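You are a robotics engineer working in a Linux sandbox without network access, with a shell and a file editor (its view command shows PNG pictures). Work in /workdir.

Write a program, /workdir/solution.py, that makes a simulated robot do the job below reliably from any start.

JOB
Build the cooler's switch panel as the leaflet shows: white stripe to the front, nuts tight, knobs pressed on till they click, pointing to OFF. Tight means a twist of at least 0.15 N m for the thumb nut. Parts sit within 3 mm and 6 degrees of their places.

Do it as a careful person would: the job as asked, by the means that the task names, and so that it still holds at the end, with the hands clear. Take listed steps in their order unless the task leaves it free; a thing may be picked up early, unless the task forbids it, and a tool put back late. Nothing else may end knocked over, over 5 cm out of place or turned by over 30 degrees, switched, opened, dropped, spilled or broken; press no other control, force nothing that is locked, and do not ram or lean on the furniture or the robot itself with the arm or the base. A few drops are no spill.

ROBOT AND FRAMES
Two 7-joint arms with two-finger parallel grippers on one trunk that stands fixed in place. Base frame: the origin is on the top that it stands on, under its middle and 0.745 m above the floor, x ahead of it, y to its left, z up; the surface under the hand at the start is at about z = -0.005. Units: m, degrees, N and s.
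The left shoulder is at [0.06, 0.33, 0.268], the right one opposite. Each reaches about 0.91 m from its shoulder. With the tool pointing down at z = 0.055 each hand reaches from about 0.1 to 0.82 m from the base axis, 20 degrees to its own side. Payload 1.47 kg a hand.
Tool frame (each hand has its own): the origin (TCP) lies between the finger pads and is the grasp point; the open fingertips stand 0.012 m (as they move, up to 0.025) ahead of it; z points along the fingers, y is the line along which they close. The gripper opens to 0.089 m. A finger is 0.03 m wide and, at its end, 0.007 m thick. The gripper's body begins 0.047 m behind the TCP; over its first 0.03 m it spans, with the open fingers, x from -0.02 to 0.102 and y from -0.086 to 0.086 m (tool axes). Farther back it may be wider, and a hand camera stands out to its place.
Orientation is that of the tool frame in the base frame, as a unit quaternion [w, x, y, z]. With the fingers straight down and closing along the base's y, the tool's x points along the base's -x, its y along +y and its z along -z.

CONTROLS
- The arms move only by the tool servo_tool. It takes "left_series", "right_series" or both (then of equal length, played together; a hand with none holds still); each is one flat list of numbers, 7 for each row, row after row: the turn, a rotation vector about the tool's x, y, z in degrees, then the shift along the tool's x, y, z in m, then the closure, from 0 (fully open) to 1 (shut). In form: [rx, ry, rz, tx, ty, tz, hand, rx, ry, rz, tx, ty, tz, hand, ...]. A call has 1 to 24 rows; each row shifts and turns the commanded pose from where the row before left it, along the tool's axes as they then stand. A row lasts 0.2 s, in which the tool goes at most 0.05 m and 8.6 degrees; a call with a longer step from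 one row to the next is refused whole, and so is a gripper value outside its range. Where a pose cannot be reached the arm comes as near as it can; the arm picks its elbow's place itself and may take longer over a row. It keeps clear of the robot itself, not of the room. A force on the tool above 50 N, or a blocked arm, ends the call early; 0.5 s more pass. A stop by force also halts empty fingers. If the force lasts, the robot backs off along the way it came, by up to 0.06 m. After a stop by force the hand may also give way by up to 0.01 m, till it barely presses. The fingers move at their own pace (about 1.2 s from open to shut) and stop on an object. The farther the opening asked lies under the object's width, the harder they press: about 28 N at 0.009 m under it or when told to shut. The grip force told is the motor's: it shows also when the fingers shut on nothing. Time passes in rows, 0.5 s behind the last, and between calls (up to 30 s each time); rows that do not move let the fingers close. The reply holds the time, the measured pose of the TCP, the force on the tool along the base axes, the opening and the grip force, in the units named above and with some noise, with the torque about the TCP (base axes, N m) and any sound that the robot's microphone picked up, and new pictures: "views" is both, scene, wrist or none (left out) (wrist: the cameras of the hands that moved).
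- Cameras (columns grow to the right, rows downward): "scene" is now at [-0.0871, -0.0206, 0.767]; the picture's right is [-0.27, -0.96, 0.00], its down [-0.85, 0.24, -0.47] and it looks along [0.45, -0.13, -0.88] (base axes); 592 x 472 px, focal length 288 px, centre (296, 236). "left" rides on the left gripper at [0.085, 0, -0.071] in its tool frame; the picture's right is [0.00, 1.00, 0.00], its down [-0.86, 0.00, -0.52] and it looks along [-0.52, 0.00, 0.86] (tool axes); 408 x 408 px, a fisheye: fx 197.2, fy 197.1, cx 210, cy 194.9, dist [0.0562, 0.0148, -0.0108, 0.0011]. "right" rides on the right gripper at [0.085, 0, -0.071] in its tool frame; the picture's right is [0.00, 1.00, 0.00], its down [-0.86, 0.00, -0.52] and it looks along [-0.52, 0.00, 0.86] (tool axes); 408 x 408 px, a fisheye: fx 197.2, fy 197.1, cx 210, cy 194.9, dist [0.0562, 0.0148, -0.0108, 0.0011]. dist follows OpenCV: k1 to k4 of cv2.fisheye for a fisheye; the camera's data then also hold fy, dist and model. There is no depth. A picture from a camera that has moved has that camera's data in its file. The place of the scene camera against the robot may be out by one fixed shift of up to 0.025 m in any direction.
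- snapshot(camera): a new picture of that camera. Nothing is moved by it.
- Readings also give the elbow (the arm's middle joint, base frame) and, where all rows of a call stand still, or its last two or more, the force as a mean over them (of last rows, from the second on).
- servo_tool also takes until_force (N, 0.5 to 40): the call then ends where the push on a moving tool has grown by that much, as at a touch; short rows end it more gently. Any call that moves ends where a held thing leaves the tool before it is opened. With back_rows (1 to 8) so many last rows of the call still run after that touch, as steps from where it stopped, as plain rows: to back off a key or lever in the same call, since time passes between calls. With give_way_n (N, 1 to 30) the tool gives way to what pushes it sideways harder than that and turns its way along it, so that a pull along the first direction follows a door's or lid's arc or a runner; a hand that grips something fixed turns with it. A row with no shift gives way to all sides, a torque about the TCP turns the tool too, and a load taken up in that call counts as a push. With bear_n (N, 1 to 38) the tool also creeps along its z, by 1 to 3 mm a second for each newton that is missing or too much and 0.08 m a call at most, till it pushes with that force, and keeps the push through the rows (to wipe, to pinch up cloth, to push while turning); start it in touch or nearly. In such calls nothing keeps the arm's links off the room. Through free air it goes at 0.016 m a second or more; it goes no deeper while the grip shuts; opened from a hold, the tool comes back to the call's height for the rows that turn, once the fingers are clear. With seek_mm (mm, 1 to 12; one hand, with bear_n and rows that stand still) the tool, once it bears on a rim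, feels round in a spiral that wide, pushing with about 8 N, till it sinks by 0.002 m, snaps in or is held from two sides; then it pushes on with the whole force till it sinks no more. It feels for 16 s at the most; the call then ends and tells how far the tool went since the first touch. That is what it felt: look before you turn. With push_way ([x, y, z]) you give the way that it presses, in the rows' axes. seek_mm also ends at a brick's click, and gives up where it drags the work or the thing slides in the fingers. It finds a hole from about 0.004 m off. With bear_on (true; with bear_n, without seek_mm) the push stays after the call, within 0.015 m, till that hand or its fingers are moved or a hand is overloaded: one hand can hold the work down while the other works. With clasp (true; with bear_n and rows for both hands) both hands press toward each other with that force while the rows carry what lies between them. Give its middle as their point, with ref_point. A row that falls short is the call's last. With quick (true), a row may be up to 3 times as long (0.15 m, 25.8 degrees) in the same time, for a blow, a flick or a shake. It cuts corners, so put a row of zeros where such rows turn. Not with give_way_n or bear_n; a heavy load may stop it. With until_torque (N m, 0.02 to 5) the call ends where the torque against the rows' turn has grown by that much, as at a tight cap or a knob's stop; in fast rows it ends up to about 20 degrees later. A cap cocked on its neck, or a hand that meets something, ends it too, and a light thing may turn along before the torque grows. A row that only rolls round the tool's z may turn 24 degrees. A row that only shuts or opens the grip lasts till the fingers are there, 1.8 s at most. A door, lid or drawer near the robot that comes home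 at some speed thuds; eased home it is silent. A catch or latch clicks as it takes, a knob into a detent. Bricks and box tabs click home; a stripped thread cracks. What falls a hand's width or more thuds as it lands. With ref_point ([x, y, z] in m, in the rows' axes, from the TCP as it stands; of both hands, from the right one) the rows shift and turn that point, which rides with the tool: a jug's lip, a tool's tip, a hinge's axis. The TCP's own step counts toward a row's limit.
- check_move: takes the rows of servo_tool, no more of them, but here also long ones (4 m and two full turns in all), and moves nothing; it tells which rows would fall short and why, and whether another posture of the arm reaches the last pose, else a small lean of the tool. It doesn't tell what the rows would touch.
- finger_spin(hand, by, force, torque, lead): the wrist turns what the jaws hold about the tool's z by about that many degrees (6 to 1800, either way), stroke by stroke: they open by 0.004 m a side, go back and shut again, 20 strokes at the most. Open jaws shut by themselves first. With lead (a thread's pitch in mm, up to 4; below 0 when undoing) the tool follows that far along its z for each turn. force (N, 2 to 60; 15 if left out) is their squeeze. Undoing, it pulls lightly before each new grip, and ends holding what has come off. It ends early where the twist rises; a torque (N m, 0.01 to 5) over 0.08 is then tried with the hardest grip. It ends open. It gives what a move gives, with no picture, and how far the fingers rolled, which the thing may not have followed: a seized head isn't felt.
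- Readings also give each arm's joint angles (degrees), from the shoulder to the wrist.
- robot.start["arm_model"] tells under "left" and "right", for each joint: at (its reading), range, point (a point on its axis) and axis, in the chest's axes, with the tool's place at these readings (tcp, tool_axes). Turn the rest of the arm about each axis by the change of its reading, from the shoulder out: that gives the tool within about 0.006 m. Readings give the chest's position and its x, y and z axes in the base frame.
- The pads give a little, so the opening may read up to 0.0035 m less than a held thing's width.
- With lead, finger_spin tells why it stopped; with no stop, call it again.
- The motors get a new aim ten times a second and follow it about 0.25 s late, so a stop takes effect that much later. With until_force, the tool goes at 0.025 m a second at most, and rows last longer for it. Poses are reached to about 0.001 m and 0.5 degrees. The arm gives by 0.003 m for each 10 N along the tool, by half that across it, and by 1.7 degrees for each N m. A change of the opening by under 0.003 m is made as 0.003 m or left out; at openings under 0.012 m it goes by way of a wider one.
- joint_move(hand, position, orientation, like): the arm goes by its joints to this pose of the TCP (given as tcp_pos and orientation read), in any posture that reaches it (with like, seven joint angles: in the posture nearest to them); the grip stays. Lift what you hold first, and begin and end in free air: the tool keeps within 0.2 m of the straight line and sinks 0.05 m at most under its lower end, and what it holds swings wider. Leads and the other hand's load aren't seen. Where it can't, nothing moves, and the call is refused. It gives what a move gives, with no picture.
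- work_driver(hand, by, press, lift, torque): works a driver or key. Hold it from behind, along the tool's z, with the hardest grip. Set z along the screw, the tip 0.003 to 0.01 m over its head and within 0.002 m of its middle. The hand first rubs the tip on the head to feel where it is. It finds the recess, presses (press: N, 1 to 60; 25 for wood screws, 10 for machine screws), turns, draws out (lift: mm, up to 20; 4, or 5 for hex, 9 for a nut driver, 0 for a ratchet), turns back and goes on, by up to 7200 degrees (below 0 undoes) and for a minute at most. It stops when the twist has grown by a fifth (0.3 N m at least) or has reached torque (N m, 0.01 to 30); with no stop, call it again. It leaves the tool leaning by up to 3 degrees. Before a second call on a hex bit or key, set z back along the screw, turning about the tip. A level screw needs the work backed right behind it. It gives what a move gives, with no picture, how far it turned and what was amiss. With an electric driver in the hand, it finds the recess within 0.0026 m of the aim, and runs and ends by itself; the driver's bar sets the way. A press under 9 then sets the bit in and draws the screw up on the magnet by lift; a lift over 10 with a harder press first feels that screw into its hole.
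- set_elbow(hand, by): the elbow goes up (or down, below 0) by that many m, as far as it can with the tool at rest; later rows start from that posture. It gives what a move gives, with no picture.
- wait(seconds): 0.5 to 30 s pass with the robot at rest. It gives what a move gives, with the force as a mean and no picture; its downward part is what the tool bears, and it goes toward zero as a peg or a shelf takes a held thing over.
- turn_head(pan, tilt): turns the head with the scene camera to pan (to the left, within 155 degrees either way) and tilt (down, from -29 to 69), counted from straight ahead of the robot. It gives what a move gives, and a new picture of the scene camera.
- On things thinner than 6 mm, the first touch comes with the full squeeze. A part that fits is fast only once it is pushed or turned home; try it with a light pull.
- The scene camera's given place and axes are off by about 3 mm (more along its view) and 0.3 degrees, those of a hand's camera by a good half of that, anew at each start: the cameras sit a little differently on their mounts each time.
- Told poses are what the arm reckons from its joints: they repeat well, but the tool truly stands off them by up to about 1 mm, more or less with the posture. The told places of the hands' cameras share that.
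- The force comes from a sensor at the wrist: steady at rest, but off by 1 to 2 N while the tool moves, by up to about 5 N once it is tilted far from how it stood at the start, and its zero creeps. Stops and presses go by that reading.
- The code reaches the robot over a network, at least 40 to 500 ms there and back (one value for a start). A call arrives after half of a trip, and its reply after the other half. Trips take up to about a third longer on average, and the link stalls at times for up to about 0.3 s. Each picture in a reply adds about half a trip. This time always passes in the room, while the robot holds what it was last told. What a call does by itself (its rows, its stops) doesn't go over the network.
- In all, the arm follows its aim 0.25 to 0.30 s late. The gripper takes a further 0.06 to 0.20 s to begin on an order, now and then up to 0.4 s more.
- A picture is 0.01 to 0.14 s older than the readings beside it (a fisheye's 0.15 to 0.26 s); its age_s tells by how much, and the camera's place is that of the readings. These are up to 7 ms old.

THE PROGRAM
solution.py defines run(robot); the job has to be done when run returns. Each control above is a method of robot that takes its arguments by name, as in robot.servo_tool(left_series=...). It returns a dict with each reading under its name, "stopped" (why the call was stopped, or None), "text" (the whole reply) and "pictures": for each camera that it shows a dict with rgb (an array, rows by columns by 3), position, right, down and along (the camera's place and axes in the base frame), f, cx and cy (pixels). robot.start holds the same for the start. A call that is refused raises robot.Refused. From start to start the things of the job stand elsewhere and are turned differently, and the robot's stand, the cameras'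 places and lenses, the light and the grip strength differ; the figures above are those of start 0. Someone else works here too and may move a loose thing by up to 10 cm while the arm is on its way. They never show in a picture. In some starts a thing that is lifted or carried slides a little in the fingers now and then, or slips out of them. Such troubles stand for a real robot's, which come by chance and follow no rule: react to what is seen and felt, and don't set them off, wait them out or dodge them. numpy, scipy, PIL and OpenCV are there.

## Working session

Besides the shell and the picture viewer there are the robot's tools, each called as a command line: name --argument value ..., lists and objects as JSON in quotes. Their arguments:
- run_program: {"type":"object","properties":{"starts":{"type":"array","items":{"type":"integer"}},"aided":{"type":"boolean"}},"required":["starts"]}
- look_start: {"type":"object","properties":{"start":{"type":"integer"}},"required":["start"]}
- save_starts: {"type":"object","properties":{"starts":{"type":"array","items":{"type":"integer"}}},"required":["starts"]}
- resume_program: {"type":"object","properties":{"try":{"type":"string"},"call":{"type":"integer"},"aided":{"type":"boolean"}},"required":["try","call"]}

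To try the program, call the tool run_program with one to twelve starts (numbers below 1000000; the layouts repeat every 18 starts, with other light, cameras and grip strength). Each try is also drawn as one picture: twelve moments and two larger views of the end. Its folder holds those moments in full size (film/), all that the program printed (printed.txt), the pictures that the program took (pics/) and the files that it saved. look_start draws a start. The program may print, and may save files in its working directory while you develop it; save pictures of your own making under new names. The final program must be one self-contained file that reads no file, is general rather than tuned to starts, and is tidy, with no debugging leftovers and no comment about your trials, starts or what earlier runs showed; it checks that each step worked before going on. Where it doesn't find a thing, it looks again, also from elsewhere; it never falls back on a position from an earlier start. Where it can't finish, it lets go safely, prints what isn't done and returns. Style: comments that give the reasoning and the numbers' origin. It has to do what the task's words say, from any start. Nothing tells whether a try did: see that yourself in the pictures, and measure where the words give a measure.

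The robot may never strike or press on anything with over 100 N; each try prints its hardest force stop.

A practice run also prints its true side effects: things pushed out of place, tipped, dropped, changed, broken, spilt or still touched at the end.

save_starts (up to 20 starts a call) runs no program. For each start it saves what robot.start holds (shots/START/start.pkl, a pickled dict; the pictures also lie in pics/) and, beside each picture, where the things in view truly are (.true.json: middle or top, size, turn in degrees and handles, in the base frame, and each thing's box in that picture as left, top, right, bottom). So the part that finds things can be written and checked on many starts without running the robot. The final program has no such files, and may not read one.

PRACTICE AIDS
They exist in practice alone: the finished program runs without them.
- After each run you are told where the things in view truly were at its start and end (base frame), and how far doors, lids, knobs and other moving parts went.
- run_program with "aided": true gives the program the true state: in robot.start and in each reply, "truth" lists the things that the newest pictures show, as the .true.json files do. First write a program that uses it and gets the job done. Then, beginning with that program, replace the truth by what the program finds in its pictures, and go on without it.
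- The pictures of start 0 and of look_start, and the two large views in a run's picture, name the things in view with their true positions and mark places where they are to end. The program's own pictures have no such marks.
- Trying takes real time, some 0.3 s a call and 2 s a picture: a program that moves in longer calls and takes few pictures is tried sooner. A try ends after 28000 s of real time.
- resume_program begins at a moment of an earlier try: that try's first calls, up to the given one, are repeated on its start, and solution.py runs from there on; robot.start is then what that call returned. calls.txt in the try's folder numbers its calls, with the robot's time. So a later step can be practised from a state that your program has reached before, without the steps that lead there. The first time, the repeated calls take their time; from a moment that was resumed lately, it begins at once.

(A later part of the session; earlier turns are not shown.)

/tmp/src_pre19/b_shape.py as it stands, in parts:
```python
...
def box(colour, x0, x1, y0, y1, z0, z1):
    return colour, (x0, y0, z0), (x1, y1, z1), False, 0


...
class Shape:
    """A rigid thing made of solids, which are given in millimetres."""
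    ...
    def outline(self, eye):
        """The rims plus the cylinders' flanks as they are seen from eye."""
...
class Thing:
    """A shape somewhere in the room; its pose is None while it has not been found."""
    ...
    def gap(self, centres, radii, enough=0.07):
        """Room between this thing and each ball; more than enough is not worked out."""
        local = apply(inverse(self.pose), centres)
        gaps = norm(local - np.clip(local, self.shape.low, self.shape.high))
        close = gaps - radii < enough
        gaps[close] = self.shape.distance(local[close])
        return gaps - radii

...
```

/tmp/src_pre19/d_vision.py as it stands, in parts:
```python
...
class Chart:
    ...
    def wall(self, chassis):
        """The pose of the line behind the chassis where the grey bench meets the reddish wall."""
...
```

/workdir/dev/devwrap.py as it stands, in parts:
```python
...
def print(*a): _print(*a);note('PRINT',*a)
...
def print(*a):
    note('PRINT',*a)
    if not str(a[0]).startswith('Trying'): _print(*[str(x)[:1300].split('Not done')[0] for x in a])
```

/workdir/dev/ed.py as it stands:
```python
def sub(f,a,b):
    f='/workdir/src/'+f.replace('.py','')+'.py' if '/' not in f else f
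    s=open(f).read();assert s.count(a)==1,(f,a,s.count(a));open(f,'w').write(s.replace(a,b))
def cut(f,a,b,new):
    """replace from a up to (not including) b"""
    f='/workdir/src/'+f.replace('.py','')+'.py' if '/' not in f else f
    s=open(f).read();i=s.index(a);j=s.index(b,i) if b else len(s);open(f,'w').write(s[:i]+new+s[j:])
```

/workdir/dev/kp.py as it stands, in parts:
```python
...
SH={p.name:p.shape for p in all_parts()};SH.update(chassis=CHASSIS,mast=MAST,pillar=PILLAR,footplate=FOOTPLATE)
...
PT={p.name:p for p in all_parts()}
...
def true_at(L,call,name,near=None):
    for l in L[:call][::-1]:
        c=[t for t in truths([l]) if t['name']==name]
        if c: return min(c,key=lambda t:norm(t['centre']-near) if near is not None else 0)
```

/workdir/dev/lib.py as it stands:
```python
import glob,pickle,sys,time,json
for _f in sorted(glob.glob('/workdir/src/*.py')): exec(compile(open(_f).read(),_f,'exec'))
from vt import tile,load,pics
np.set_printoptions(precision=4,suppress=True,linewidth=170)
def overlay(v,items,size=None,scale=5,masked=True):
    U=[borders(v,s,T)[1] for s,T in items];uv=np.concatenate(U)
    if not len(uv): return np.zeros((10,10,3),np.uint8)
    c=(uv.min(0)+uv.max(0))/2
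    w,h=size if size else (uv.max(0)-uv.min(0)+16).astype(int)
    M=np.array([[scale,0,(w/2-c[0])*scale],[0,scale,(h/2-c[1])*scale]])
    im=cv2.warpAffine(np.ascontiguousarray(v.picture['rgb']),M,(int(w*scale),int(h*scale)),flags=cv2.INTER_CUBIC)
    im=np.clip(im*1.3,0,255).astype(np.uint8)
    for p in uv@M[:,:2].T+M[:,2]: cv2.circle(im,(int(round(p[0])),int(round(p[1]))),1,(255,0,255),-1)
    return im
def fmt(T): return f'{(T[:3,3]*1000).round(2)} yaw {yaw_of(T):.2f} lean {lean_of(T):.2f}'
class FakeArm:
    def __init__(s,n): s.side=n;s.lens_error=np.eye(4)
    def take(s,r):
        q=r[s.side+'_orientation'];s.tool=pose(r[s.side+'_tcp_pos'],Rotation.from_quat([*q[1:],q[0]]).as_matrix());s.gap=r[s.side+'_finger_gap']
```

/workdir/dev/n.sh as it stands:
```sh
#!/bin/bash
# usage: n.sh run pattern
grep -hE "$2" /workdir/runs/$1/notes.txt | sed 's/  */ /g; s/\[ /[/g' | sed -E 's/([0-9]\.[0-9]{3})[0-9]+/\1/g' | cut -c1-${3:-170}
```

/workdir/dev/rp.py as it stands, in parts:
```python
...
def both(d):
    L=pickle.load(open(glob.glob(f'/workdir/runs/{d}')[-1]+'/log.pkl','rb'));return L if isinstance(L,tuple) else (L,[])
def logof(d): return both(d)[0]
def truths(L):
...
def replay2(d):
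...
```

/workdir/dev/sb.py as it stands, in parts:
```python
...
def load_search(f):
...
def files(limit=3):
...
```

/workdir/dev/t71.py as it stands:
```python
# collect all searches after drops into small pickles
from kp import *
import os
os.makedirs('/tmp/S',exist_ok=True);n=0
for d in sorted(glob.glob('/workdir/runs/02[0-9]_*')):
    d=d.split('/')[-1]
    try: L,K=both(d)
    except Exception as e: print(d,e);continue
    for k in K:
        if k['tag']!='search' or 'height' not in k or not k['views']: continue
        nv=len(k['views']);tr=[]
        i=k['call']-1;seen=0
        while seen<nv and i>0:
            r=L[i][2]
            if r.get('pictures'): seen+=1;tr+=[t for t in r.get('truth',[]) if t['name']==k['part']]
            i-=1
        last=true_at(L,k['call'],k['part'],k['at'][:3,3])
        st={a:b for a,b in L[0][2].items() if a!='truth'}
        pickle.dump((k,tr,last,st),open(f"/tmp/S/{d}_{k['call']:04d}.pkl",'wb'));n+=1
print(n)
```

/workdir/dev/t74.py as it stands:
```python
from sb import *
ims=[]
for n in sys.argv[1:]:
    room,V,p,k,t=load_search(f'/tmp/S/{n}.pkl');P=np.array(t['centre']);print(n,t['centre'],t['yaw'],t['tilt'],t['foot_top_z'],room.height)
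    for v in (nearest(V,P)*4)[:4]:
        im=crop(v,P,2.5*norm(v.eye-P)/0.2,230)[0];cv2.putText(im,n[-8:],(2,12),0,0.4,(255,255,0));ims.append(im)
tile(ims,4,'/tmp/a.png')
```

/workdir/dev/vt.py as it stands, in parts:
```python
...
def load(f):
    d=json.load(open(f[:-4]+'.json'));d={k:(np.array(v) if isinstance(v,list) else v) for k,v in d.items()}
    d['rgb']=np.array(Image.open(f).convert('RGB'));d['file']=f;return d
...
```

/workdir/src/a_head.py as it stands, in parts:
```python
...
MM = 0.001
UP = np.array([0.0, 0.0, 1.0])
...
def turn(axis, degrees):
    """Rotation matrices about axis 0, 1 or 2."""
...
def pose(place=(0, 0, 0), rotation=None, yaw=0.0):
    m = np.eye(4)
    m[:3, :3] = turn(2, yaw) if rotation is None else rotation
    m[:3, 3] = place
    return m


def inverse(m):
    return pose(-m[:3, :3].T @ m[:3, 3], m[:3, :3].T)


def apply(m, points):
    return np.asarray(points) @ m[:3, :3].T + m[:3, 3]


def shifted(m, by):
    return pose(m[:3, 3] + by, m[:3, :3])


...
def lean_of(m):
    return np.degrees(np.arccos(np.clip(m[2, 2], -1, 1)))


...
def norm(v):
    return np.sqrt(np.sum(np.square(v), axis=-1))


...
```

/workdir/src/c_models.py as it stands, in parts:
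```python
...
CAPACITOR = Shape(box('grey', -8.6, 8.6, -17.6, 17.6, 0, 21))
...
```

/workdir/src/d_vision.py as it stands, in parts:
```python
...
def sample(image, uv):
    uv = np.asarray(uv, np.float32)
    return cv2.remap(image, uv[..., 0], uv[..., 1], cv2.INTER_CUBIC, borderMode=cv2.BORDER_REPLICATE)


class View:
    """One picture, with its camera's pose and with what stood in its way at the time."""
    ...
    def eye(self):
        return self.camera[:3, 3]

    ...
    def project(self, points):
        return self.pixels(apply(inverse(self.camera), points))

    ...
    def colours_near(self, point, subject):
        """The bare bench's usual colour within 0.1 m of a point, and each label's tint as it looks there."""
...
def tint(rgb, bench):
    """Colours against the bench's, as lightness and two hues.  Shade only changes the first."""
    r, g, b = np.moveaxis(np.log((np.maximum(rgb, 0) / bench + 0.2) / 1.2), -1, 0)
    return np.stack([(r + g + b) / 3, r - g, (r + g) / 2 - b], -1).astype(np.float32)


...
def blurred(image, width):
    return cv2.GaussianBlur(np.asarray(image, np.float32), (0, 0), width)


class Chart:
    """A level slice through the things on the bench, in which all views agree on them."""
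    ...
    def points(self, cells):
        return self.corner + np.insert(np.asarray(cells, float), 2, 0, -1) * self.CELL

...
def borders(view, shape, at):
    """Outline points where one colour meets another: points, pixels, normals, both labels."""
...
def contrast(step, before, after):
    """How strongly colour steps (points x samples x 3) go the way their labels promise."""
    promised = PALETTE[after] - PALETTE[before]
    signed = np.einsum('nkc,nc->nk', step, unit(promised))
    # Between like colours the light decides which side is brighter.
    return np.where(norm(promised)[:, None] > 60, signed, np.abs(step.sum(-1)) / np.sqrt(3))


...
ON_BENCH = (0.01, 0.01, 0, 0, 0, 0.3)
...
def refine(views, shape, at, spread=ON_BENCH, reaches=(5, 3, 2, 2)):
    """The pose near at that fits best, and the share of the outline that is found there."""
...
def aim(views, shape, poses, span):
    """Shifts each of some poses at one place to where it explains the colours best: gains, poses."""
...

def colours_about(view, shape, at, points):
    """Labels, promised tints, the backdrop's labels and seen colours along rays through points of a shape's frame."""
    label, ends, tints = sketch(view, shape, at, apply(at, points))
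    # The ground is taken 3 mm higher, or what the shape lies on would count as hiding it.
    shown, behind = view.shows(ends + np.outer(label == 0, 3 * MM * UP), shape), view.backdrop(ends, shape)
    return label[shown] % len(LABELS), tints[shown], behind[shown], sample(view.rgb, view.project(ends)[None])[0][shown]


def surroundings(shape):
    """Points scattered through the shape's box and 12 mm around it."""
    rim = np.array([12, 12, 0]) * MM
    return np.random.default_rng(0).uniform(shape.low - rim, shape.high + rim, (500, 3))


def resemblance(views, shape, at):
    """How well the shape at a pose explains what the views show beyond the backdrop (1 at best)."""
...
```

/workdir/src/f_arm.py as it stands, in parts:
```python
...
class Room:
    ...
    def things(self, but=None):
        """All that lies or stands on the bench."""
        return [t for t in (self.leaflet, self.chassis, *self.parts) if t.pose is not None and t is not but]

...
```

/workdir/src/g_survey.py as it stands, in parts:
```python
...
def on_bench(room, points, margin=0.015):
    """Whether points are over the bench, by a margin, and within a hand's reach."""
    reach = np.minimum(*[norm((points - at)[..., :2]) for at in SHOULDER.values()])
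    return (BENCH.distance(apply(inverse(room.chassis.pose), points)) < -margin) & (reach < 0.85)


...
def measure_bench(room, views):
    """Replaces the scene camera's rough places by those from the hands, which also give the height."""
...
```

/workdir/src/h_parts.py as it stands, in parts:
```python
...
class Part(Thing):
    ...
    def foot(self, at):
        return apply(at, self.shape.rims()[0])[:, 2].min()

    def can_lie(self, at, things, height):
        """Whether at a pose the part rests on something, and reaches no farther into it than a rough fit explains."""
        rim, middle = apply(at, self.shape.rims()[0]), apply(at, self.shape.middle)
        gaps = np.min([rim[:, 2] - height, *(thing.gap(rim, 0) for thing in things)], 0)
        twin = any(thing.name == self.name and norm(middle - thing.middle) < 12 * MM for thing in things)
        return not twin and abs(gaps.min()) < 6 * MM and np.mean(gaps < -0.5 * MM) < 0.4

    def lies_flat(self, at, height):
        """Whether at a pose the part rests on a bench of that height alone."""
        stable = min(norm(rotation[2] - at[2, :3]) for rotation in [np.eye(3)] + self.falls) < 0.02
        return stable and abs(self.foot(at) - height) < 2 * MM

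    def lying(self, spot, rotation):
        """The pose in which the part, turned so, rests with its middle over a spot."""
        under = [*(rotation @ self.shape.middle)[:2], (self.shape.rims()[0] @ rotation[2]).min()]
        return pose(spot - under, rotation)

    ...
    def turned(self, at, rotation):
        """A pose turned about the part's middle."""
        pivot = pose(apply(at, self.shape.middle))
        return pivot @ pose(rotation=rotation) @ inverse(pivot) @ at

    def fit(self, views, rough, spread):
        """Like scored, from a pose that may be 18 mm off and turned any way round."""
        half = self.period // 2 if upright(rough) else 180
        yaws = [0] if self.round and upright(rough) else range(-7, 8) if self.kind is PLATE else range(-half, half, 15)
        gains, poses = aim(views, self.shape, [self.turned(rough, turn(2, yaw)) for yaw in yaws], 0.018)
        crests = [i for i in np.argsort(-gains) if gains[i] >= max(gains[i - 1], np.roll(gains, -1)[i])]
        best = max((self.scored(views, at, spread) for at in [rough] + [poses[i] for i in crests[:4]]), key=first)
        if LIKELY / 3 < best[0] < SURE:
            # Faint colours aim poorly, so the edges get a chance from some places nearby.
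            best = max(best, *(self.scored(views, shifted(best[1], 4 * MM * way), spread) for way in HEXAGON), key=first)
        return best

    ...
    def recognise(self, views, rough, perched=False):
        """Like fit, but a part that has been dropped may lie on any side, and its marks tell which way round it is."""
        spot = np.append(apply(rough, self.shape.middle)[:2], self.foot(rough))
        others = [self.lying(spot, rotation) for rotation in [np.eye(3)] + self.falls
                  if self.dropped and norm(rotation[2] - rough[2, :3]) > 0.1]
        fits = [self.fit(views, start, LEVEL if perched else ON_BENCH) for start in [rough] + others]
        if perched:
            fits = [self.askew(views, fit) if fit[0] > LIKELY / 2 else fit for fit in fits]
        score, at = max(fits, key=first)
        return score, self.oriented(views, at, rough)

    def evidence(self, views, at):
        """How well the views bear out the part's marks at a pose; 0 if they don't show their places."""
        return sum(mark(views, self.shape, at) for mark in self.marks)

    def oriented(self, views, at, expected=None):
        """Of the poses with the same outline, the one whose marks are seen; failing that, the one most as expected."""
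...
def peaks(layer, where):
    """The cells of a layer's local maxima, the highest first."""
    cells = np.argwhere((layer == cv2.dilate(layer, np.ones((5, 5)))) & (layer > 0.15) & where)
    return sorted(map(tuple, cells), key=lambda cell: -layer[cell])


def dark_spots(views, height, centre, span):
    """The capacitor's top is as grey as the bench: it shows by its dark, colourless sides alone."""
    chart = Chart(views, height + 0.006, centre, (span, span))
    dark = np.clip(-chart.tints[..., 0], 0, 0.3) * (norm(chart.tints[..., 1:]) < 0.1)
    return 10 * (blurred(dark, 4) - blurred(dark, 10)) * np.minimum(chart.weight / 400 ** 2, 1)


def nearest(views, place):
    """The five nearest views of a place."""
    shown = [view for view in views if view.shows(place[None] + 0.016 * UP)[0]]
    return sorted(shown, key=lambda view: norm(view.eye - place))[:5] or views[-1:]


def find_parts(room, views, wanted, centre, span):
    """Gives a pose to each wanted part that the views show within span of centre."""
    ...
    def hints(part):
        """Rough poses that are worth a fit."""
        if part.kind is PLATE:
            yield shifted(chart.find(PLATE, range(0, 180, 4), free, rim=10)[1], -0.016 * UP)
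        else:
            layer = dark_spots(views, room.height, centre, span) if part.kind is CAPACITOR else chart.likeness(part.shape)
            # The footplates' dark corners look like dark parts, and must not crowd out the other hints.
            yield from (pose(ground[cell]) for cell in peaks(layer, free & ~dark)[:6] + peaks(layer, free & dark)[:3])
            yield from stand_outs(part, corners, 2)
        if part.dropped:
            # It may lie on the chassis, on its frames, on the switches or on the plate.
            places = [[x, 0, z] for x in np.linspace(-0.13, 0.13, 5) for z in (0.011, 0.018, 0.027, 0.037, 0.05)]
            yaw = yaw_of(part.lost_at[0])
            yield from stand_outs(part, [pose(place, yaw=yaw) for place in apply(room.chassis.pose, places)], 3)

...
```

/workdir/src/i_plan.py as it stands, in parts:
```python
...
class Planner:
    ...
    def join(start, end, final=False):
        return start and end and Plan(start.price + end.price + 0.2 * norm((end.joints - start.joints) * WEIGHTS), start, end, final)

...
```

```bash
cd /workdir/dev && sed -i "s#runs/02\[0-9\]_\*'#runs/'+sys.argv[1]#" t71.py && python t71.py '026_*' && ls /tmp/S | grep 026_start115 | tr '\n' ' '; ../dev/n.sh 026_start115 "cand" | head -12; python t74.py $(ls /tmp/S | grep 026_start115 | sed -n '2,3p' | sed 's/.pkl//')
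```

```text
104
026_start115_0248.pkl 026_start115_0310.pkl 026_start115_0325.pkl 026_start115_0334.pkl 026_start115_0342.pkl 026_start115_0383.pkl 026_start115_0391.pkl 026_start115_0405.pkl 026_start115_0420.pkl 026_start115_0451.pkl 026_start115_0459.pkl 026_start115_0489.pkl 026_start115_0503.pkl 026_start115_0534.pkl [61/77#32] cand face plate 0.550 True <[368.7 -86.5 -4.6] y-27.4 l0.0> T[-0.6 0.5 1.6 y0.4 l0]
[61/82#32] cand yellow switch 0.583 True <[85.4 -121.6 -4.6] y-11.5 l0.0> T[-0.2 -0.5 1.6 y1.5 l0]
[61/88#32] cand black switch 0.121 True <[53. -162. -4.6] y-174.3 l0.0> T[-161.4 184.2 1.6 y-5.7 l0]
[61/95#32] cand black switch 0.103 True <[593.8 -339.3 -4.6] y-75.8 l0.0> T[-705.8 356.3 1.6 y-104.2 l0]
[61/101#32] cand black switch 0.591 True <[-108.2 23.6 -4.6] y-179.4 l0.0> T[0.1 -1.4 1.6 y-0.6 l0]
[61/106#32] cand blue switch 0.486 True <[19.3 -91.8 -4.6] y-46.3 l0.0> T[-0.3 -0.1 1.6 y3.3 l0]
[61/139#32] cand pointer knob 0.606 True <[402.7 -338.2 -4.6] y19.4 l0.0> T[-0.7 1.2 1.6 y-0.4 l0]
[61/143#32] cand pointer knob 0.651 True <[656.3 -353.9 -4.6] y-13.4 l0.0> T[-0.3 0.9 1.6 y0.4 l0]
[61/146#32] cand pointer knob 0.581 True <[510.5 -379.8 -4.6] y177.8 l0.0> T[-0.5 1.8 1.6 y-0.8 l0]
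[61/147#32] cand fuse holder 0.569 True <[43.5 -159. -4.6] y0.0 l0.0> T[-0.5 -0.0 1.6 y-118.0 l0]
[61/147#32] cand pilot lamp 0.602 True <[46.5 225.8 -4.6] y0.0 l0.0> T[0.5 0.2 1.6 y18.0 l0]
[61/147#32] cand thumb nut 0.669 True <[501.5 -240.8 -4.6] y0.0 l0.0> T[-1.5 0.8 1.6 y50.0 l0]
026_start115_0310 [0.23, 0.042, 0.006] 19.0 90 [-0.003, 0.015] -0.004616152334324356
026_start115_0325 [0.23, 0.042, 0.006] 19.0 90 [-0.003, 0.015] -0.004616152334324356
```

View /tmp/a.png

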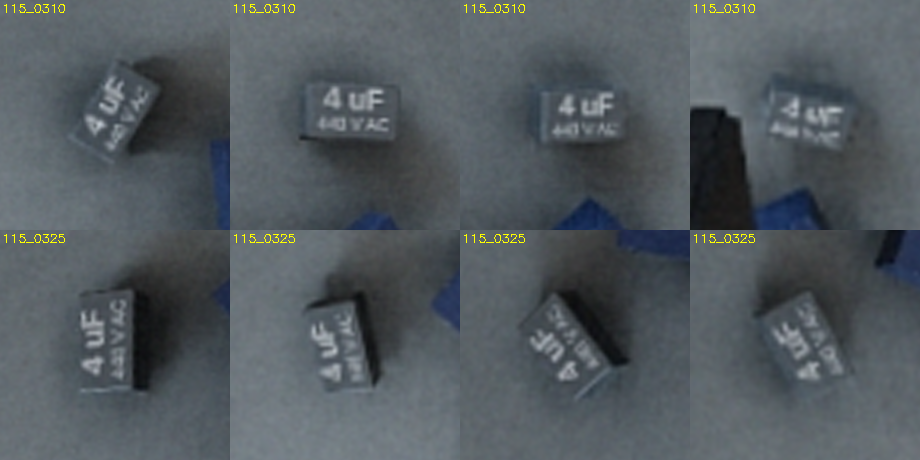

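```bash
cd /workdir/dev && cat > t79.py <<'EOF'
from sb import *
from multiprocessing import Pool
def layers(views,height,centre,span):
    out={};c6=Chart(views,height+0.006,centre,(span,span));c16=Chart(views,height+0.016,centre,(span,span))
    def fin(x,c): return 10*(blurred(x,4)-blurred(x,10))*np.minimum(c.weight/400**2,1)
    plain=lambda c:(norm(c.tints[...,1:])<0.1)
    out['old']=fin(np.clip(-c6.tints[...,0],0,0.3)*plain(c6),c6)
    for n,c in (('6',c6),('16',c16)):
        L=c.tints[...,0];e=np.minimum(np.abs(L-blurred(L,3)),0.1)*3
        out['e'+n]=fin(e*plain(c),c)
    return out,c6,c16
def one(f):
    room,V,p,k,t=load_search(f);centre,span=k['at'][:3,3],k['radius']+0.04
    if t is None or np.abs(t['centre']-centre)[:2].max()>span-0.02 or t['foot_top_z'][0]>room.height+0.005: return
    Ls,c6,chart=layers(V,room.height,centre,span)
    ground = chart.points(np.stack(np.indices(chart.weight.shape), -1)) - 0.016 * UP
    free = (chart.weight > 1) & on_bench(room, ground);bare=free.copy()
    for thing in room.body + room.things(): free &= thing.gap(ground + 3 * MM * UP, 0.006, 0) > 0
    for thing in room.body + room.things()+room.footplates: bare &= thing.gap(ground + 3 * MM * UP, 0.012, 0) > 0
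    dark = np.any([footplate.gap(ground, 0.01, 0) < 0 for footplate in room.footplates], 0)
    def fin(x,c): return 10*(blurred(x*bare,4)-blurred(x*bare,10))*np.minimum(c.weight/400**2,1)
    plain=lambda c:(norm(c.tints[...,1:])<0.1)
    Ls['oldbare']=fin(np.clip(-c6.tints[...,0],0,0.3)*plain(c6),c6)
    L=chart.tints[...,0];e=np.minimum(np.abs(L-blurred(L,3)),0.1)*3
    Ls['e16bare']=fin(e*plain(chart),chart);Ls['sum']=Ls['oldbare']+Ls['e16bare']
    out={}
    for n,l in Ls.items():
        pk=peaks(l,free&~dark);r=[(i,l[c],norm((ground[c]-t['centre'])[:2])) for i,c in enumerate(pk) if norm((ground[c]-t['centre'])[:2])<0.02]
        out[n]=r[0] if r else (99,0,0)
    return f,k['radius'],t['tilt'],out
if __name__=='__main__':
    F,idx=files(6);F=[f for f in F if idx[f][0]=='capacitor']
    with Pool(2) as P: res=[r for r in P.map(one,F,1) if r]
    print(list(res[0][3]))
    for f,rad,tilt,o in res: print(f[7:10],f[16:-4],rad,tilt,' | '.join(f'{i:2d} {v:.2f} {d*1000:2.0f}' for i,v,d in o.values()))
EOF
export OMP_NUM_THREADS=1 OPENBLAS_NUM_THREADS=1; time python t79.py
```

```text
['old', 'e6', 'e16', 'oldbare', 'e16bare', 'sum']
021 77_0301 0.3 0  0 1.24 11 |  1 1.05 11 |  0 1.06 14 |  0 1.24 11 |  0 1.08 14 |  0 2.30 11
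022 80_0491 0.14 90  0 1.47  5 |  0 0.84  3 |  0 1.04  7 |  0 1.47  5 |  0 1.04  7 |  0 2.50  4
022 81_0294 0.14 90  0 1.04 17 |  0 1.19  9 |  0 1.17  9 |  0 1.04 17 |  0 1.17  9 |  0 2.15 15
022 83_0477 0.14 90  0 0.98 15 |  0 1.23  5 |  0 1.21  5 |  0 0.98 15 |  0 1.21  5 |  0 2.12 12
023 95_0046 0.6 0  0 1.30 13 |  0 1.14  4 |  2 1.05  4 |  0 1.31 13 |  0 1.06  4 |  0 2.30  7
023 95_0337 0.7 0  0 1.42 14 |  4 0.77 10 |  4 0.84 10 |  0 1.42 14 |  1 0.86  8 |  0 2.28 11
023 95_0361 0.3 0  0 1.35 11 |  0 1.21  7 |  0 1.22 11 |  0 1.35 11 |  0 1.23 11 |  0 2.52  9
024 104_0205 0.14 90  1 0.88 14 |  0 1.28  8 |  0 1.27  8 |  0 0.90 14 |  0 1.32 10 |  0 2.19 12
024 105_0243 0.14 0  1 1.13  8 |  0 1.24 10 |  0 1.26 10 |  0 1.13  8 |  0 1.26 10 |  0 2.38 11
024 106_0237 0.3 0  0 1.01  4 |  3 0.62  8 |  3 0.53 12 |  0 1.09  2 |  1 0.68 12 |  0 1.73  5
024 106_0264 0.14 90  1 1.12 17 |  0 1.25 10 |  0 1.21 13 |  1 1.12 17 |  0 1.22 13 |  0 2.26 13
024 106_0524 0.14 90  0 1.14 10 |  0 1.19  6 |  0 1.22  6 |  0 1.14 10 |  0 1.22  6 |  0 2.33  6
024 107_0199 0.14 0  1 0.82 19 | 99 0.00  0 | 99 0.00  0 |  0 0.95 16 | 99 0.00  0 |  0 1.80 20
024 107_0235 0.14 0  0 1.19 17 |  0 0.72 17 |  0 0.85 20 |  0 1.21 17 |  0 0.90 17 |  0 2.11 17
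024 108_0240 0.14 90  2 0.74 12 |  0 1.16  5 |  0 1.13  2 |  2 0.74 12 |  0 1.14  2 |  0 1.76  7
024 108_0333 0.14 0  0 1.40  8 |  1 0.95  4 |  1 1.03  8 |  0 1.40  8 |  0 1.03  8 |  0 2.43  8
024 109_0283 0.14 70  1 0.81 16 |  0 1.13  3 |  0 1.11  1 |  0 0.55 15 |  0 1.08  6 |  0 1.52  7
024 109_0307 0.14 70 99 0.00  0 |  0 1.22  4 |  0 1.26  4 |  1 0.53 20 |  0 1.34  7 |  0 1.78 11
024 110_0215 0.14 90  0 1.11 12 |  1 1.18  8 |  0 1.20  5 |  0 1.11 12 |  0 1.20  5 |  0 2.27  8
024 111_0234 0.14 0  1 1.15 18 |  2 0.94 11 |  1 1.03 17 |  1 1.17 18 |  0 1.09 14 |  0 2.21 17
025 105_0233 0.14 0  0 1.10  7 |  0 0.90  9 |  0 0.75  9 |  0 1.10  7 |  0 0.76  9 |  0 1.85  7
025 107_0205 0.14 90  6 0.37  5 |  4 0.65  4 |  4 0.61 10 |  1 0.47  6 |  0 0.80  9 |  0 1.25  6
025 107_0240 0.14 90  0 0.95  3 |  0 0.59  5 |  0 0.81  7 |  0 0.95  3 |  0 0.81  7 |  0 1.70  4
025 111_0207 0.14 180  0 1.46 14 |  1 1.12 12 |  0 1.19 12 |  0 1.46 14 |  0 1.19 12 |  0 2.64 12
026 112_0235 0.14 72 99 0.00  0 |  1 1.01  3 | 99 0.00  0 | 99 0.00  0 | 99 0.00  0 | 99 0.00  0
026 112_0265 0.14 88  0 0.96 12 |  0 0.97  7 |  0 1.06  4 |  1 0.78 17 |  0 0.88  9 |  0 1.58 12
026 115_0310 0.14 90  6 0.46 15 |  0 1.18  6 |  0 1.12  7 |  4 0.51 15 |  0 1.16  7 |  0 1.94 16
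026 115_0325 0.3 90 99 0.00  0 |  0 1.20  8 |  0 1.19  5 | 99 0.00  0 |  0 1.25  5 |  0 2.35 13
026 115_0334 0.14 90 99 0.00  0 |  0 1.20  6 |  0 1.13  4 | 99 0.00  0 |  0 1.17  4 |  0 2.08 13
026 115_0342 0.14 90 99 0.00  0 |  1 1.09  6 |  0 1.20  3 | 99 0.00  0 |  0 1.24  3 |  0 2.27 13
026 115_0383 0.14 90 99 0.00  0 | 99 0.00  0 | 99 0.00  0 | 99 0.00  0 | 99 0.00  0 | 99 0.00  0
026 116_0248 0.14 13  5 0.74 11 |  1 1.01  5 |  2 0.95  5 | 99 0.00  0 |  2 0.75 14 |  1 1.50 17
real	0m4.452s
user	0m7.568s
sys	0m0.585s
```

```bash
cd /workdir/dev && sed -i "s/^    out={}$/    Ls={'a':Ls['e6']+0.3*Ls['old'],'b':Ls['e6']+0.5*Ls['old'],'c':Ls['e6']+Ls['old']};out={}/" t79.py && python t79.py | awk 'NR>1{a+=($5>5);b+=($9>5);c+=($13>5);da+=$7;db+=$11;dc+=$15; if ($5>1||$9>1||$13>1) print} END{print a,b,c,da/NR,db/NR,dc/NR}'; cat t8.py
```

```text
024 106_0237 0.3 0  2 0.91  6 |  0 1.11  5 |  0 1.61  2
024 107_0199 0.14 0 99 0.00  0 | 99 0.00  0 | 99 0.00  0
024 111_0234 0.14 0  2 1.24 17 |  1 1.46 17 |  1 2.02 20
025 107_0205 0.14 90  5 0.76  4 |  5 0.83  4 |  7 1.01  3
026 115_0383 0.14 90 99 0.00  0 | 99 0.00  0 | 99 0.00  0
2 2 3 7.42424 7.87879 8.63636
from rp import *
import re
from multiprocessing import Pool
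lib.true_of=lambda *a:''
def one(d):
    room,views,tr,L=replay(d) if isinstance(d,int) else replay2(d);N=[];lib.note=lambda *a:N.append(a);measure_bench(room,views);t=time.time()
    find_parts(room,views,room.parts,room.chassis.middle,0.66);out=[]
    def err(name,T):
        c=min([t for t in tr if t['name']==name] or [dict(T=np.eye(4))],key=lambda t:norm((t['T']-T)[:2,3]));return norm((c['T']-T)[:2,3])*1000,wrap(yaw_of(T)-yaw_of(c['T']))
    C=[(a[1],a[2],err(a[1],a[3])[0]) for a in N if a[0]=='cand' and a[3] is not None]
    F=[(p.name,*err(p.name,p.pose),p.period) if p.pose is not None else (p.name,999,0,30) for p in room.parts]
    print(str(d)[-3:],f'{time.time()-t:.0f}s',' '.join(f'{a[:3]} {e:.0f}/{wrap(y,p):.0f}' for a,e,y,p in F if e>4 or p>30 and abs(wrap(y,p))>8),end='; ',flush=True)
    return C
runs=(ALL if 'old' in sys.argv else [])+[d.split('/')[-1] for g in sys.argv[1:] for d in sorted(glob.glob('/workdir/runs/'+g))]
with Pool(2) as P: C=sum(P.map(one,runs,1),[])
print()
for name in dict.fromkeys(c[0] for c in C):
    print(name,'true',np.sort([c[1] for c in C if c[0]==name and c[2]<5])[[0,1,2,-3,-1]].round(2),'false',np.sort([0,0,0]+[c[1] for c in C if c[0]==name and c[2]>=5])[-3:].round(2))
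```

```bash
cd /workdir/dev && cp -r ../src /tmp/src_bak1 && cat > e.py <<'EOF'
from ed import *
f='h_parts'
cut(f,"def dark_spots(","def nearest(",'''def grey_spots(views, height, centre, span):
    """The capacitor is as grey as the bench: it shows only by its print and by its shaded sides."""
    chart = Chart(views, height + 0.006, centre, (span, span))
    light, colourless = chart.tints[..., 0], norm(chart.tints[..., 1:]) < 0.1
    marked = (3 * np.minimum(np.abs(light - blurred(light, 3)), 0.1) + 0.3 * np.clip(-light, 0, 0.3)) * colourless
    return 10 * (blurred(marked, 4) - blurred(marked, 10)) * np.minimum(chart.weight / 400 ** 2, 1)


''')
sub(f,"layer = dark_spots(","layer = grey_spots(")
EOF
python e.py; cat > t80.py <<'EOF'
# cache capacitor 'measure' and 'search' views with truth
from sb import *
out=[]
for d in sorted(glob.glob('/workdir/runs/02[0-6]_*')):
    d=d.split('/')[-1];L,K=both(d);n=0
    for k in K:
        if k['tag']=='measure' and k['part']=='capacitor':
            t=true_at(L,k['call'],'capacitor')
            if not t or norm(t['centre']-apply(k['prior'],CAPACITOR.middle))>0.02 or t['foot_top_z'][0]>0.003 or (t.get('tilt') or 0)%90: continue
            n+=1
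            if n<9: out.append((d,k,t))
pickle.dump(out,open('/tmp/capm.pkl','wb'));print(len(out))
EOF
python t80.py; cat > t81.py <<'EOF'
from sb import *
from multiprocessing import Pool
D=pickle.load(open('/tmp/capm.pkl','rb'))
BODYC=box('grey', -8.6, 8.6, -17.6, 17.6, 0, 21)
MODELS={'plain':Shape(BODYC),'big':Shape(BODYC,box('cream',-8.7,8.7,-11,11,11,18)),'both':Shape(BODYC,box('cream',-8.7,8.7,-11,11,11,18),box('cream',-8.7,8.7,-13,13,3.4,7.4))}
def views_of(k,p):
    return [View(v['picture'],v['camera'],FakeArm('x'),[Thing(n,SH.get(n) or Shape(*[('hole',*x[1:]) for x in s]),q) for n,s,q in v['screens']],[Thing(n,SH[n],q) for n,q in v['neighbours'] if n!='capacitor'],v['centres'],v['radii']) for v in k['views']]
def one(i):
    d,k,t=D[i];p=PT['capacitor'];p.dropped=True;V=views_of(k,p);rough=k['prior'];out={}
    h=t['foot_top_z'][1]-t['foot_top_z'][0];tr=int(np.argmin(np.abs(np.array([0.021,0.035,0.017])-h)));tr=3 if t.get('tilt')==180 else tr
    for n,m in MODELS.items():
        p.shape=m;spot = np.append(apply(rough, p.shape.middle)[:2], p.foot(rough))
        fits=[p.fit(V,p.lying(spot,r),ON_BENCH) for r in [np.eye(3)]+p.falls[:2]+p.falls[3:]]
        out[n]=(np.array([s for s,a in fits]),np.array([p.evidence(V,a if j in(0,3) else p.oriented(V,a)) for j,(s,a) in enumerate(fits)]),norm((apply(fits[tr][1],m.middle)-t['centre'])[:2]))
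    return tr,out
if __name__=='__main__':
    with Pool(2) as P: res=P.map(one,range(len(D)),1)
    pickle.dump(res,open('/tmp/t81.pkl','wb'))
    print(np.bincount([r[0] for r in res]))
    for n in MODELS:
        print(n,'score',np.percentile([o[n][0][tr] for tr,o in res],[0,5,20,50]).round(2),'err',(1000*np.percentile([o[n][2] for tr,o in res],[50,80,95,100])).round(1))
        for w in (0,0.5,1,2):
            bad=[(tr,int((o[n][0]+w*o[n][1]).argmax())) for tr,o in res];bad=[b for b in bad if b[0]!=b[1] and set(b)!={0,3}];print('  ',w,len(bad),dict(collections.Counter(bad)))
EOF
export OMP_NUM_THREADS=1 OPENBLAS_NUM_THREADS=1; time python t81.py
```

```text
143
[85  5 50  3]
plain score [0.04 0.08 0.33 0.54] err [ 1.1  2.2 13.1 22.7]
   0 27 {(0, 2): 12, (1, 2): 1, (2, 3): 4, (2, 0): 6, (0, 1): 2, (2, 1): 1, (1, 3): 1}
   0.5 19 {(1, 2): 2, (0, 1): 4, (0, 2): 8, (2, 3): 1, (2, 0): 3, (1, 3): 1}
   1 21 {(0, 1): 6, (1, 2): 3, (0, 2): 6, (2, 3): 1, (2, 1): 3, (1, 3): 2}
   2 26 {(1, 2): 3, (0, 2): 10, (2, 1): 7, (0, 1): 4, (1, 3): 2}
big score [0.04 0.1  0.31 0.48] err [ 1.2  2.1 12.7 22.2]
   0 21 {(0, 1): 5, (0, 2): 8, (2, 3): 5, (2, 0): 3}
   0.5 15 {(0, 1): 7, (0, 2): 5, (2, 3): 2, (2, 0): 1}
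   1 18 {(0, 2): 8, (0, 1): 6, (2, 1): 2, (1, 2): 2}
   2 19 {(0, 2): 8, (0, 1): 6, (2, 1): 3, (1, 2): 2}
both score [0.04 0.1  0.29 0.46] err [ 1.2  2.  12.5 22.3]
   0 20 {(0, 1): 8, (0, 2): 3, (2, 3): 5, (2, 0): 2, (2, 1): 1, (1, 0): 1}
   0.5 11 {(0, 1): 6, (0, 2): 3, (2, 3): 1, (1, 0): 1}
   1 11 {(2, 1): 1, (0, 1): 5, (0, 2): 4, (1, 0): 1}
   2 15 {(0, 1): 5, (2, 1): 2, (0, 2): 7, (1, 0): 1}
real	4m44.706s
user	9m21.935s
sys	0m0.405s
```

```bash
cd /workdir/dev && python - <<'EOF'
import pickle,numpy as np
res=pickle.load(open('/tmp/t81.pkl','rb'));D=pickle.load(open('/tmp/capm.pkl','rb'))
for (tr,o),(d,k,t) in zip(res,D):
    S,E,e=o['both'];b=int((S+0.5*E).argmax())
    if b!=tr and {b,tr}!={0,3} or S[tr]<0.2: print(d,k['call'],len(k['views']),tr,S.round(2),E.round(2),o['plain'][0].round(2))
EOF
sed -i "s/C=\[(a\[1\],a\[2\],err(a\[1\],a\[3\])\[0\]) for a in N if a\[0\]=='cand' and a\[3\] is not None\]/C=[(a[1],a[2],err(a[1],a[4])[0]) for a in N if a[0]=='cand' and a[3]]/" t8.py
cat > t82.py <<'EOF'
# cache surveys with everything but the capacitor found
from rp import *
from multiprocessing import Pool
import os
os.makedirs('/tmp/V',exist_ok=True)
def one(d):
    try: room,views,tr,L=replay2(d)
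    except Exception as e: print(d,e);return
    measure_bench(room,views);tr=truths(logof(d)[:len(L)+60]);used=[]
    for p in room.parts:
        c=[t for t in tr if t['name']==p.name and not any(t is u for u in used)]
        if c and p.kind is not CAPACITOR: used.append(c[0]);p.pose=c[0]['T'].copy();p.pose[2,3]=room.height
    k=dict(tag='search',part='capacitor',at=pose(room.chassis.middle),radius=0.62,height=room.height,wall=room.wall.pose,views=[dict(picture=v.picture,camera=v.camera,centres=v.centres,radii=v.radii,screens=[(t.name,t.shape.solids,t.pose) for t in v.screens],neighbours=[(t.name,t.pose) for t in v.neighbours]) for v in views])
    pickle.dump((k,[t for t in tr if t['name']=='capacitor'],None,L[0][2]),open(f'/tmp/V/{d}_0000.pkl','wb'))
runs=[d.split('/')[-1] for d in sorted(glob.glob('/workdir/runs/02[0-46]_*'))]
with Pool(2) as P: P.map(one,runs,1)
EOF
export OMP_NUM_THREADS=1 OPENBLAS_NUM_THREADS=1; time python t82.py; ls /tmp/V | wc -l
```

```text
021_start70 382 2 0 [0.16 0.13 0.05 0.18] [ 0.    0.05 -0.01  0.  ] [0.15 0.17 0.08 0.19]
021_start75 520 2 0 [0.09 0.12 0.05 0.21] [ 0.    0.08 -0.05  0.03] [0.24 0.19 0.28 0.24]
022_start81 325 2 0 [0.04 0.05 0.01 0.03] [0.   0.   0.04 0.  ] [0.04 0.02 0.02 0.04]
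023_start103 190 2 0 [0.05 0.1  0.07 0.05] [0.   0.   0.06 0.  ] [0.05 0.11 0.23 0.05]
023_start96 187 2 0 [0.05 0.04 0.08 0.04] [ 0.    0.08 -0.03  0.  ] [0.05 0.04 0.19 0.05]
024_start104 212 2 2 [0.39 0.18 0.1  0.39] [0.  0.  0.3 0. ] [0.43 0.18 0.09 0.43]
024_start106 243 2 0 [0.18 0.13 0.05 0.21] [0.   0.   0.12 0.  ] [0.28 0.17 0.16 0.28]
024_start107 241 2 0 [0.13 0.08 0.1  0.06] [0.04 0.14 0.24 0.  ] [0.05 0.05 0.22 0.05]
024_start107 247 2 0 [0.1  0.17 0.05 0.09] [0.   0.07 0.43 0.19] [0.09 0.25 0.31 0.09]
024_start107 253 2 0 [0.15 0.08 0.11 0.16] [0.19 0.24 0.24 0.15] [0.13 0.05 0.12 0.12]
024_start108 345 2 0 [0.12 0.16 0.04 0.14] [ 0.03  0.   -0.01  0.02] [0.15 0.15 0.15 0.16]
024_start110 195 2 0 [0.17 0.04 0.04 0.06] [0.   0.   0.03 0.  ] [0.18 0.04 0.32 0.17]
024_start111 213 2 0 [0.09 0.13 0.11 0.07] [ 0.01  0.04 -0.06  0.  ] [0.35 0.16 0.24 0.34]
025_start106 169 2 0 [0.15 0.11 0.16 0.14] [ 0.05  0.   -0.02  0.04] [0.17 0.19 0.17 0.15]
025_start107 334 2 1 [0.3  0.29 0.06 0.15] [0.   0.   0.05 0.  ] [0.12 0.25 0.13 0.13]
025_start111 186 2 0 [0.11 0.11 0.1  0.05] [ 0.    0.05 -0.04  0.  ] [0.23 0.17 0.13 0.23]
026_start112 321 2 0 [0.15 0.17 0.14 0.12] [0.05 0.   0.03 0.1 ] [0.42 0.27 0.18 0.41]
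026_start117 190 2 0 [0.17 0.24 0.23 0.17] [ 0.08  0.04 -0.02  0.07] [0.27 0.31 0.15 0.28]
026_start118 230 2 0 [0.06 0.04 0.17 0.16] [-0.    0.   -0.05  0.  ] [0.04 0.02 0.46 0.04]
026_start119 244 2 0 [0.18 0.15 0.18 0.21] [0.   0.   0.03 0.  ] [0.19 0.23 0.35 0.2 ]
64
real	3m23.506s
user	6m33.630s
sys	0m7.117s
```

```bash
cd /workdir/dev && cat > e.py <<'EOF'
from ed import *
sub('d_vision',"def colours_about(",'''def aim_by_edges(views, shape, poses, span):
    """Like aim, for a shape without a colour of its own: the gain is the contrast along its outline."""
    shifts = np.mgrid[-span:span:1.5 * MM, -span:span:1.5 * MM, 0:1].reshape(3, -1).T
    middle, gains = apply(poses[0], shape.middle), np.zeros((len(poses), len(shifts)))
    for view, (gain, at) in itertools.product(views, zip(gains, poses)):
        _, uv, normal, before, after = borders(view, shape, at)
        if len(uv):
            moved = uv[:, None] + view.project(middle + shifts) - view.project(middle)
            step = sample(view.rgb, moved + normal[:, None]) - sample(view.rgb, moved - normal[:, None])
            # Grain makes steps of 4 grey levels.  A few strong edges must not outweigh many faint ones.
            gain += np.sqrt(np.clip(contrast(step, before, after) - 4, 0, 20)).sum(0)
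    return gains.max(1), [shifted(at, shifts[gain.argmax()]) for gain, at in zip(gains, poses)]


def colours_about(''')
sub('h_parts',"""        gains, poses = aim(views, self.shape, [self.turned(rough, turn(2, yaw)) for yaw in yaws], 0.018)
""","""        poses = [self.turned(rough, turn(2, yaw)) for yaw in yaws]
        gains, poses = (aim_by_edges if self.kind is CAPACITOR else aim)(views, self.shape, poses, 0.018)
""")
EOF
python e.py; sed -i "s/,'big':Shape(BODYC,box('cream',-8.7,8.7,-11,11,11,18))//" t81.py; export OMP_NUM_THREADS=1 OPENBLAS_NUM_THREADS=1; time python t81.py
```

```text
[85  5 50  3]
plain score [0.13 0.35 0.47 0.57] err [ 1.   1.4  1.9 10.7]
   0 8 {(0, 2): 1, (2, 0): 3, (2, 3): 2, (2, 1): 2}
   0.5 2 {(2, 0): 1, (1, 2): 1}
   1 3 {(2, 1): 2, (1, 2): 1}
   2 7 {(2, 1): 5, (0, 1): 1, (1, 2): 1}
both score [0.2  0.34 0.43 0.5 ] err [0.9 1.5 1.8 2.3]
   0 7 {(2, 0): 5, (2, 3): 2}
   0.5 0 {}
   1 5 {(0, 2): 1, (2, 1): 3, (1, 2): 1}
   2 9 {(0, 2): 1, (2, 1): 6, (0, 1): 1, (1, 2): 1}
real	5m12.313s
user	10m15.091s
sys	0m0.377s
```

```bash
cd /workdir/dev && cat > e.py <<'EOF'
from ed import *
sub('h_parts',"""        score, at = max(fits, key=first)
        return score, self.oriented(views, at, rough)
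""","""        score, at = max(fits, key=first)
        if self.kind is CAPACITOR:
            # Its outline is nearly the same upright and on its side, so its print has a say.
            score, at = max(fits, key=lambda fit: fit[0] + self.evidence(views, self.oriented(views, fit[1])) / 2)
        return score, self.oriented(views, at, rough)
""")
EOF
python e.py; cat > t83.py <<'EOF'
from sb import *
from multiprocessing import Pool
from t81 import MODELS
def grey(views,shape,at):
    T=[]
    for v in views:
        label,prom,_,rgb=colours_about(v,shape,at,surroundings(shape));bench=v.colours_near(apply(at,shape.middle),shape)[0]
        T.append((tint(rgb,bench)-prom)[label>0])
    T=np.concatenate(T);return (np.median(T[:,0]),np.median(norm(T[:,1:])),np.percentile(norm(T[:,1:]),75)) if len(T) else (9,9,9)
def one(a):
    f,m=a;room,V,p,k,t=load_search(f);rec=[];orig=p.recognise;p.shape=MODELS[m];p.dropped='/V/' not in f;t0=time.time()
    def recognise(views,rough,perched=False):
        s,at=orig(views,rough,perched)
        if s>0.1:
            rec.append(dict(s=s,at=at,q=refine(views,p.shape,at,(1e-5,1e-5,0,0,0,0),(2,))[1],r=resemblance(views,p.shape,at),n=[len(borders(v,p.shape,at)[0]) for v in views],ok=p.can_lie(at,room.body+room.things(p),room.height),
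                flat=p.lies_flat(at,room.height),g=grey(views,p.shape,at),e=p.evidence(views,at),off=norm((at[:3,3]-k['at'][:3,3])[:2])/(k['radius']+0.04),
                d=norm(t['centre']-apply(at,p.shape.middle)) if t else 9,tilt=t and t.get('tilt'),lean=lean_of(at),local=apply(inverse(room.chassis.pose)@at,p.shape.middle)))
        return 0,at
    p.recognise=recognise
    find_parts(room,V,[p],k['at'][:3,3],k['radius']+0.04)
    return dict(f=f,m=m,t=t,rec=rec,dt=time.time()-t0,inside=t is not None and np.abs(np.array(t['centre'])-k['at'][:3,3])[:2].max()<k['radius']+0.02)
if __name__=='__main__':
    F,idx=files(2);F=[f for f in F if idx[f][0]=='capacitor']+sorted(glob.glob('/tmp/V/*'))[::2];print(len(F),flush=True)
    with Pool(2) as P: res=P.map(one,[(f,m) for f in F for m in MODELS],1)
    pickle.dump(res,open('/tmp/t83.pkl','wb'))
EOF
export OMP_NUM_THREADS=1 OPENBLAS_NUM_THREADS=1; python - <<'EOF'
from t83 import *
for f in ('/tmp/S/026_start117_0216.pkl',sorted(glob.glob('/tmp/V/*'))[0]):
    r=one((f,'both'));print(r['dt'])
    for c in r['rec']: print({k:np.round(v,2) for k,v in c.items() if k in('s','q','r','ok','g','e','d','lean')},c['tilt'])
EOF
```

```text
61.623093128204346Traceback (most recent call last):
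    return bound(*args, **kwds)
numpy._core._exceptions._UFuncOutputCastingError: Cannot cast ufunc 'multiply' output from dtype('float64') to dtype('bool') with casting rule 'same_kind'

During handling of the above exception, another exception occurred:

Traceback (most recent call last):
  File "<stdin>", line 4, in <module>
numpy._core._exceptions._UFuncOutputCastingError: Cannot cast ufunc 'multiply' output from dtype('float64') to dtype('bool') with casting rule 'same_kind'
```

```bash
cd /workdir/dev && export OMP_NUM_THREADS=1 OPENBLAS_NUM_THREADS=1; time python t83.py
```

```text
76
Still running in the background as job /tmp/bash_jobs.1000/785127b7351d (pid 13874).
```

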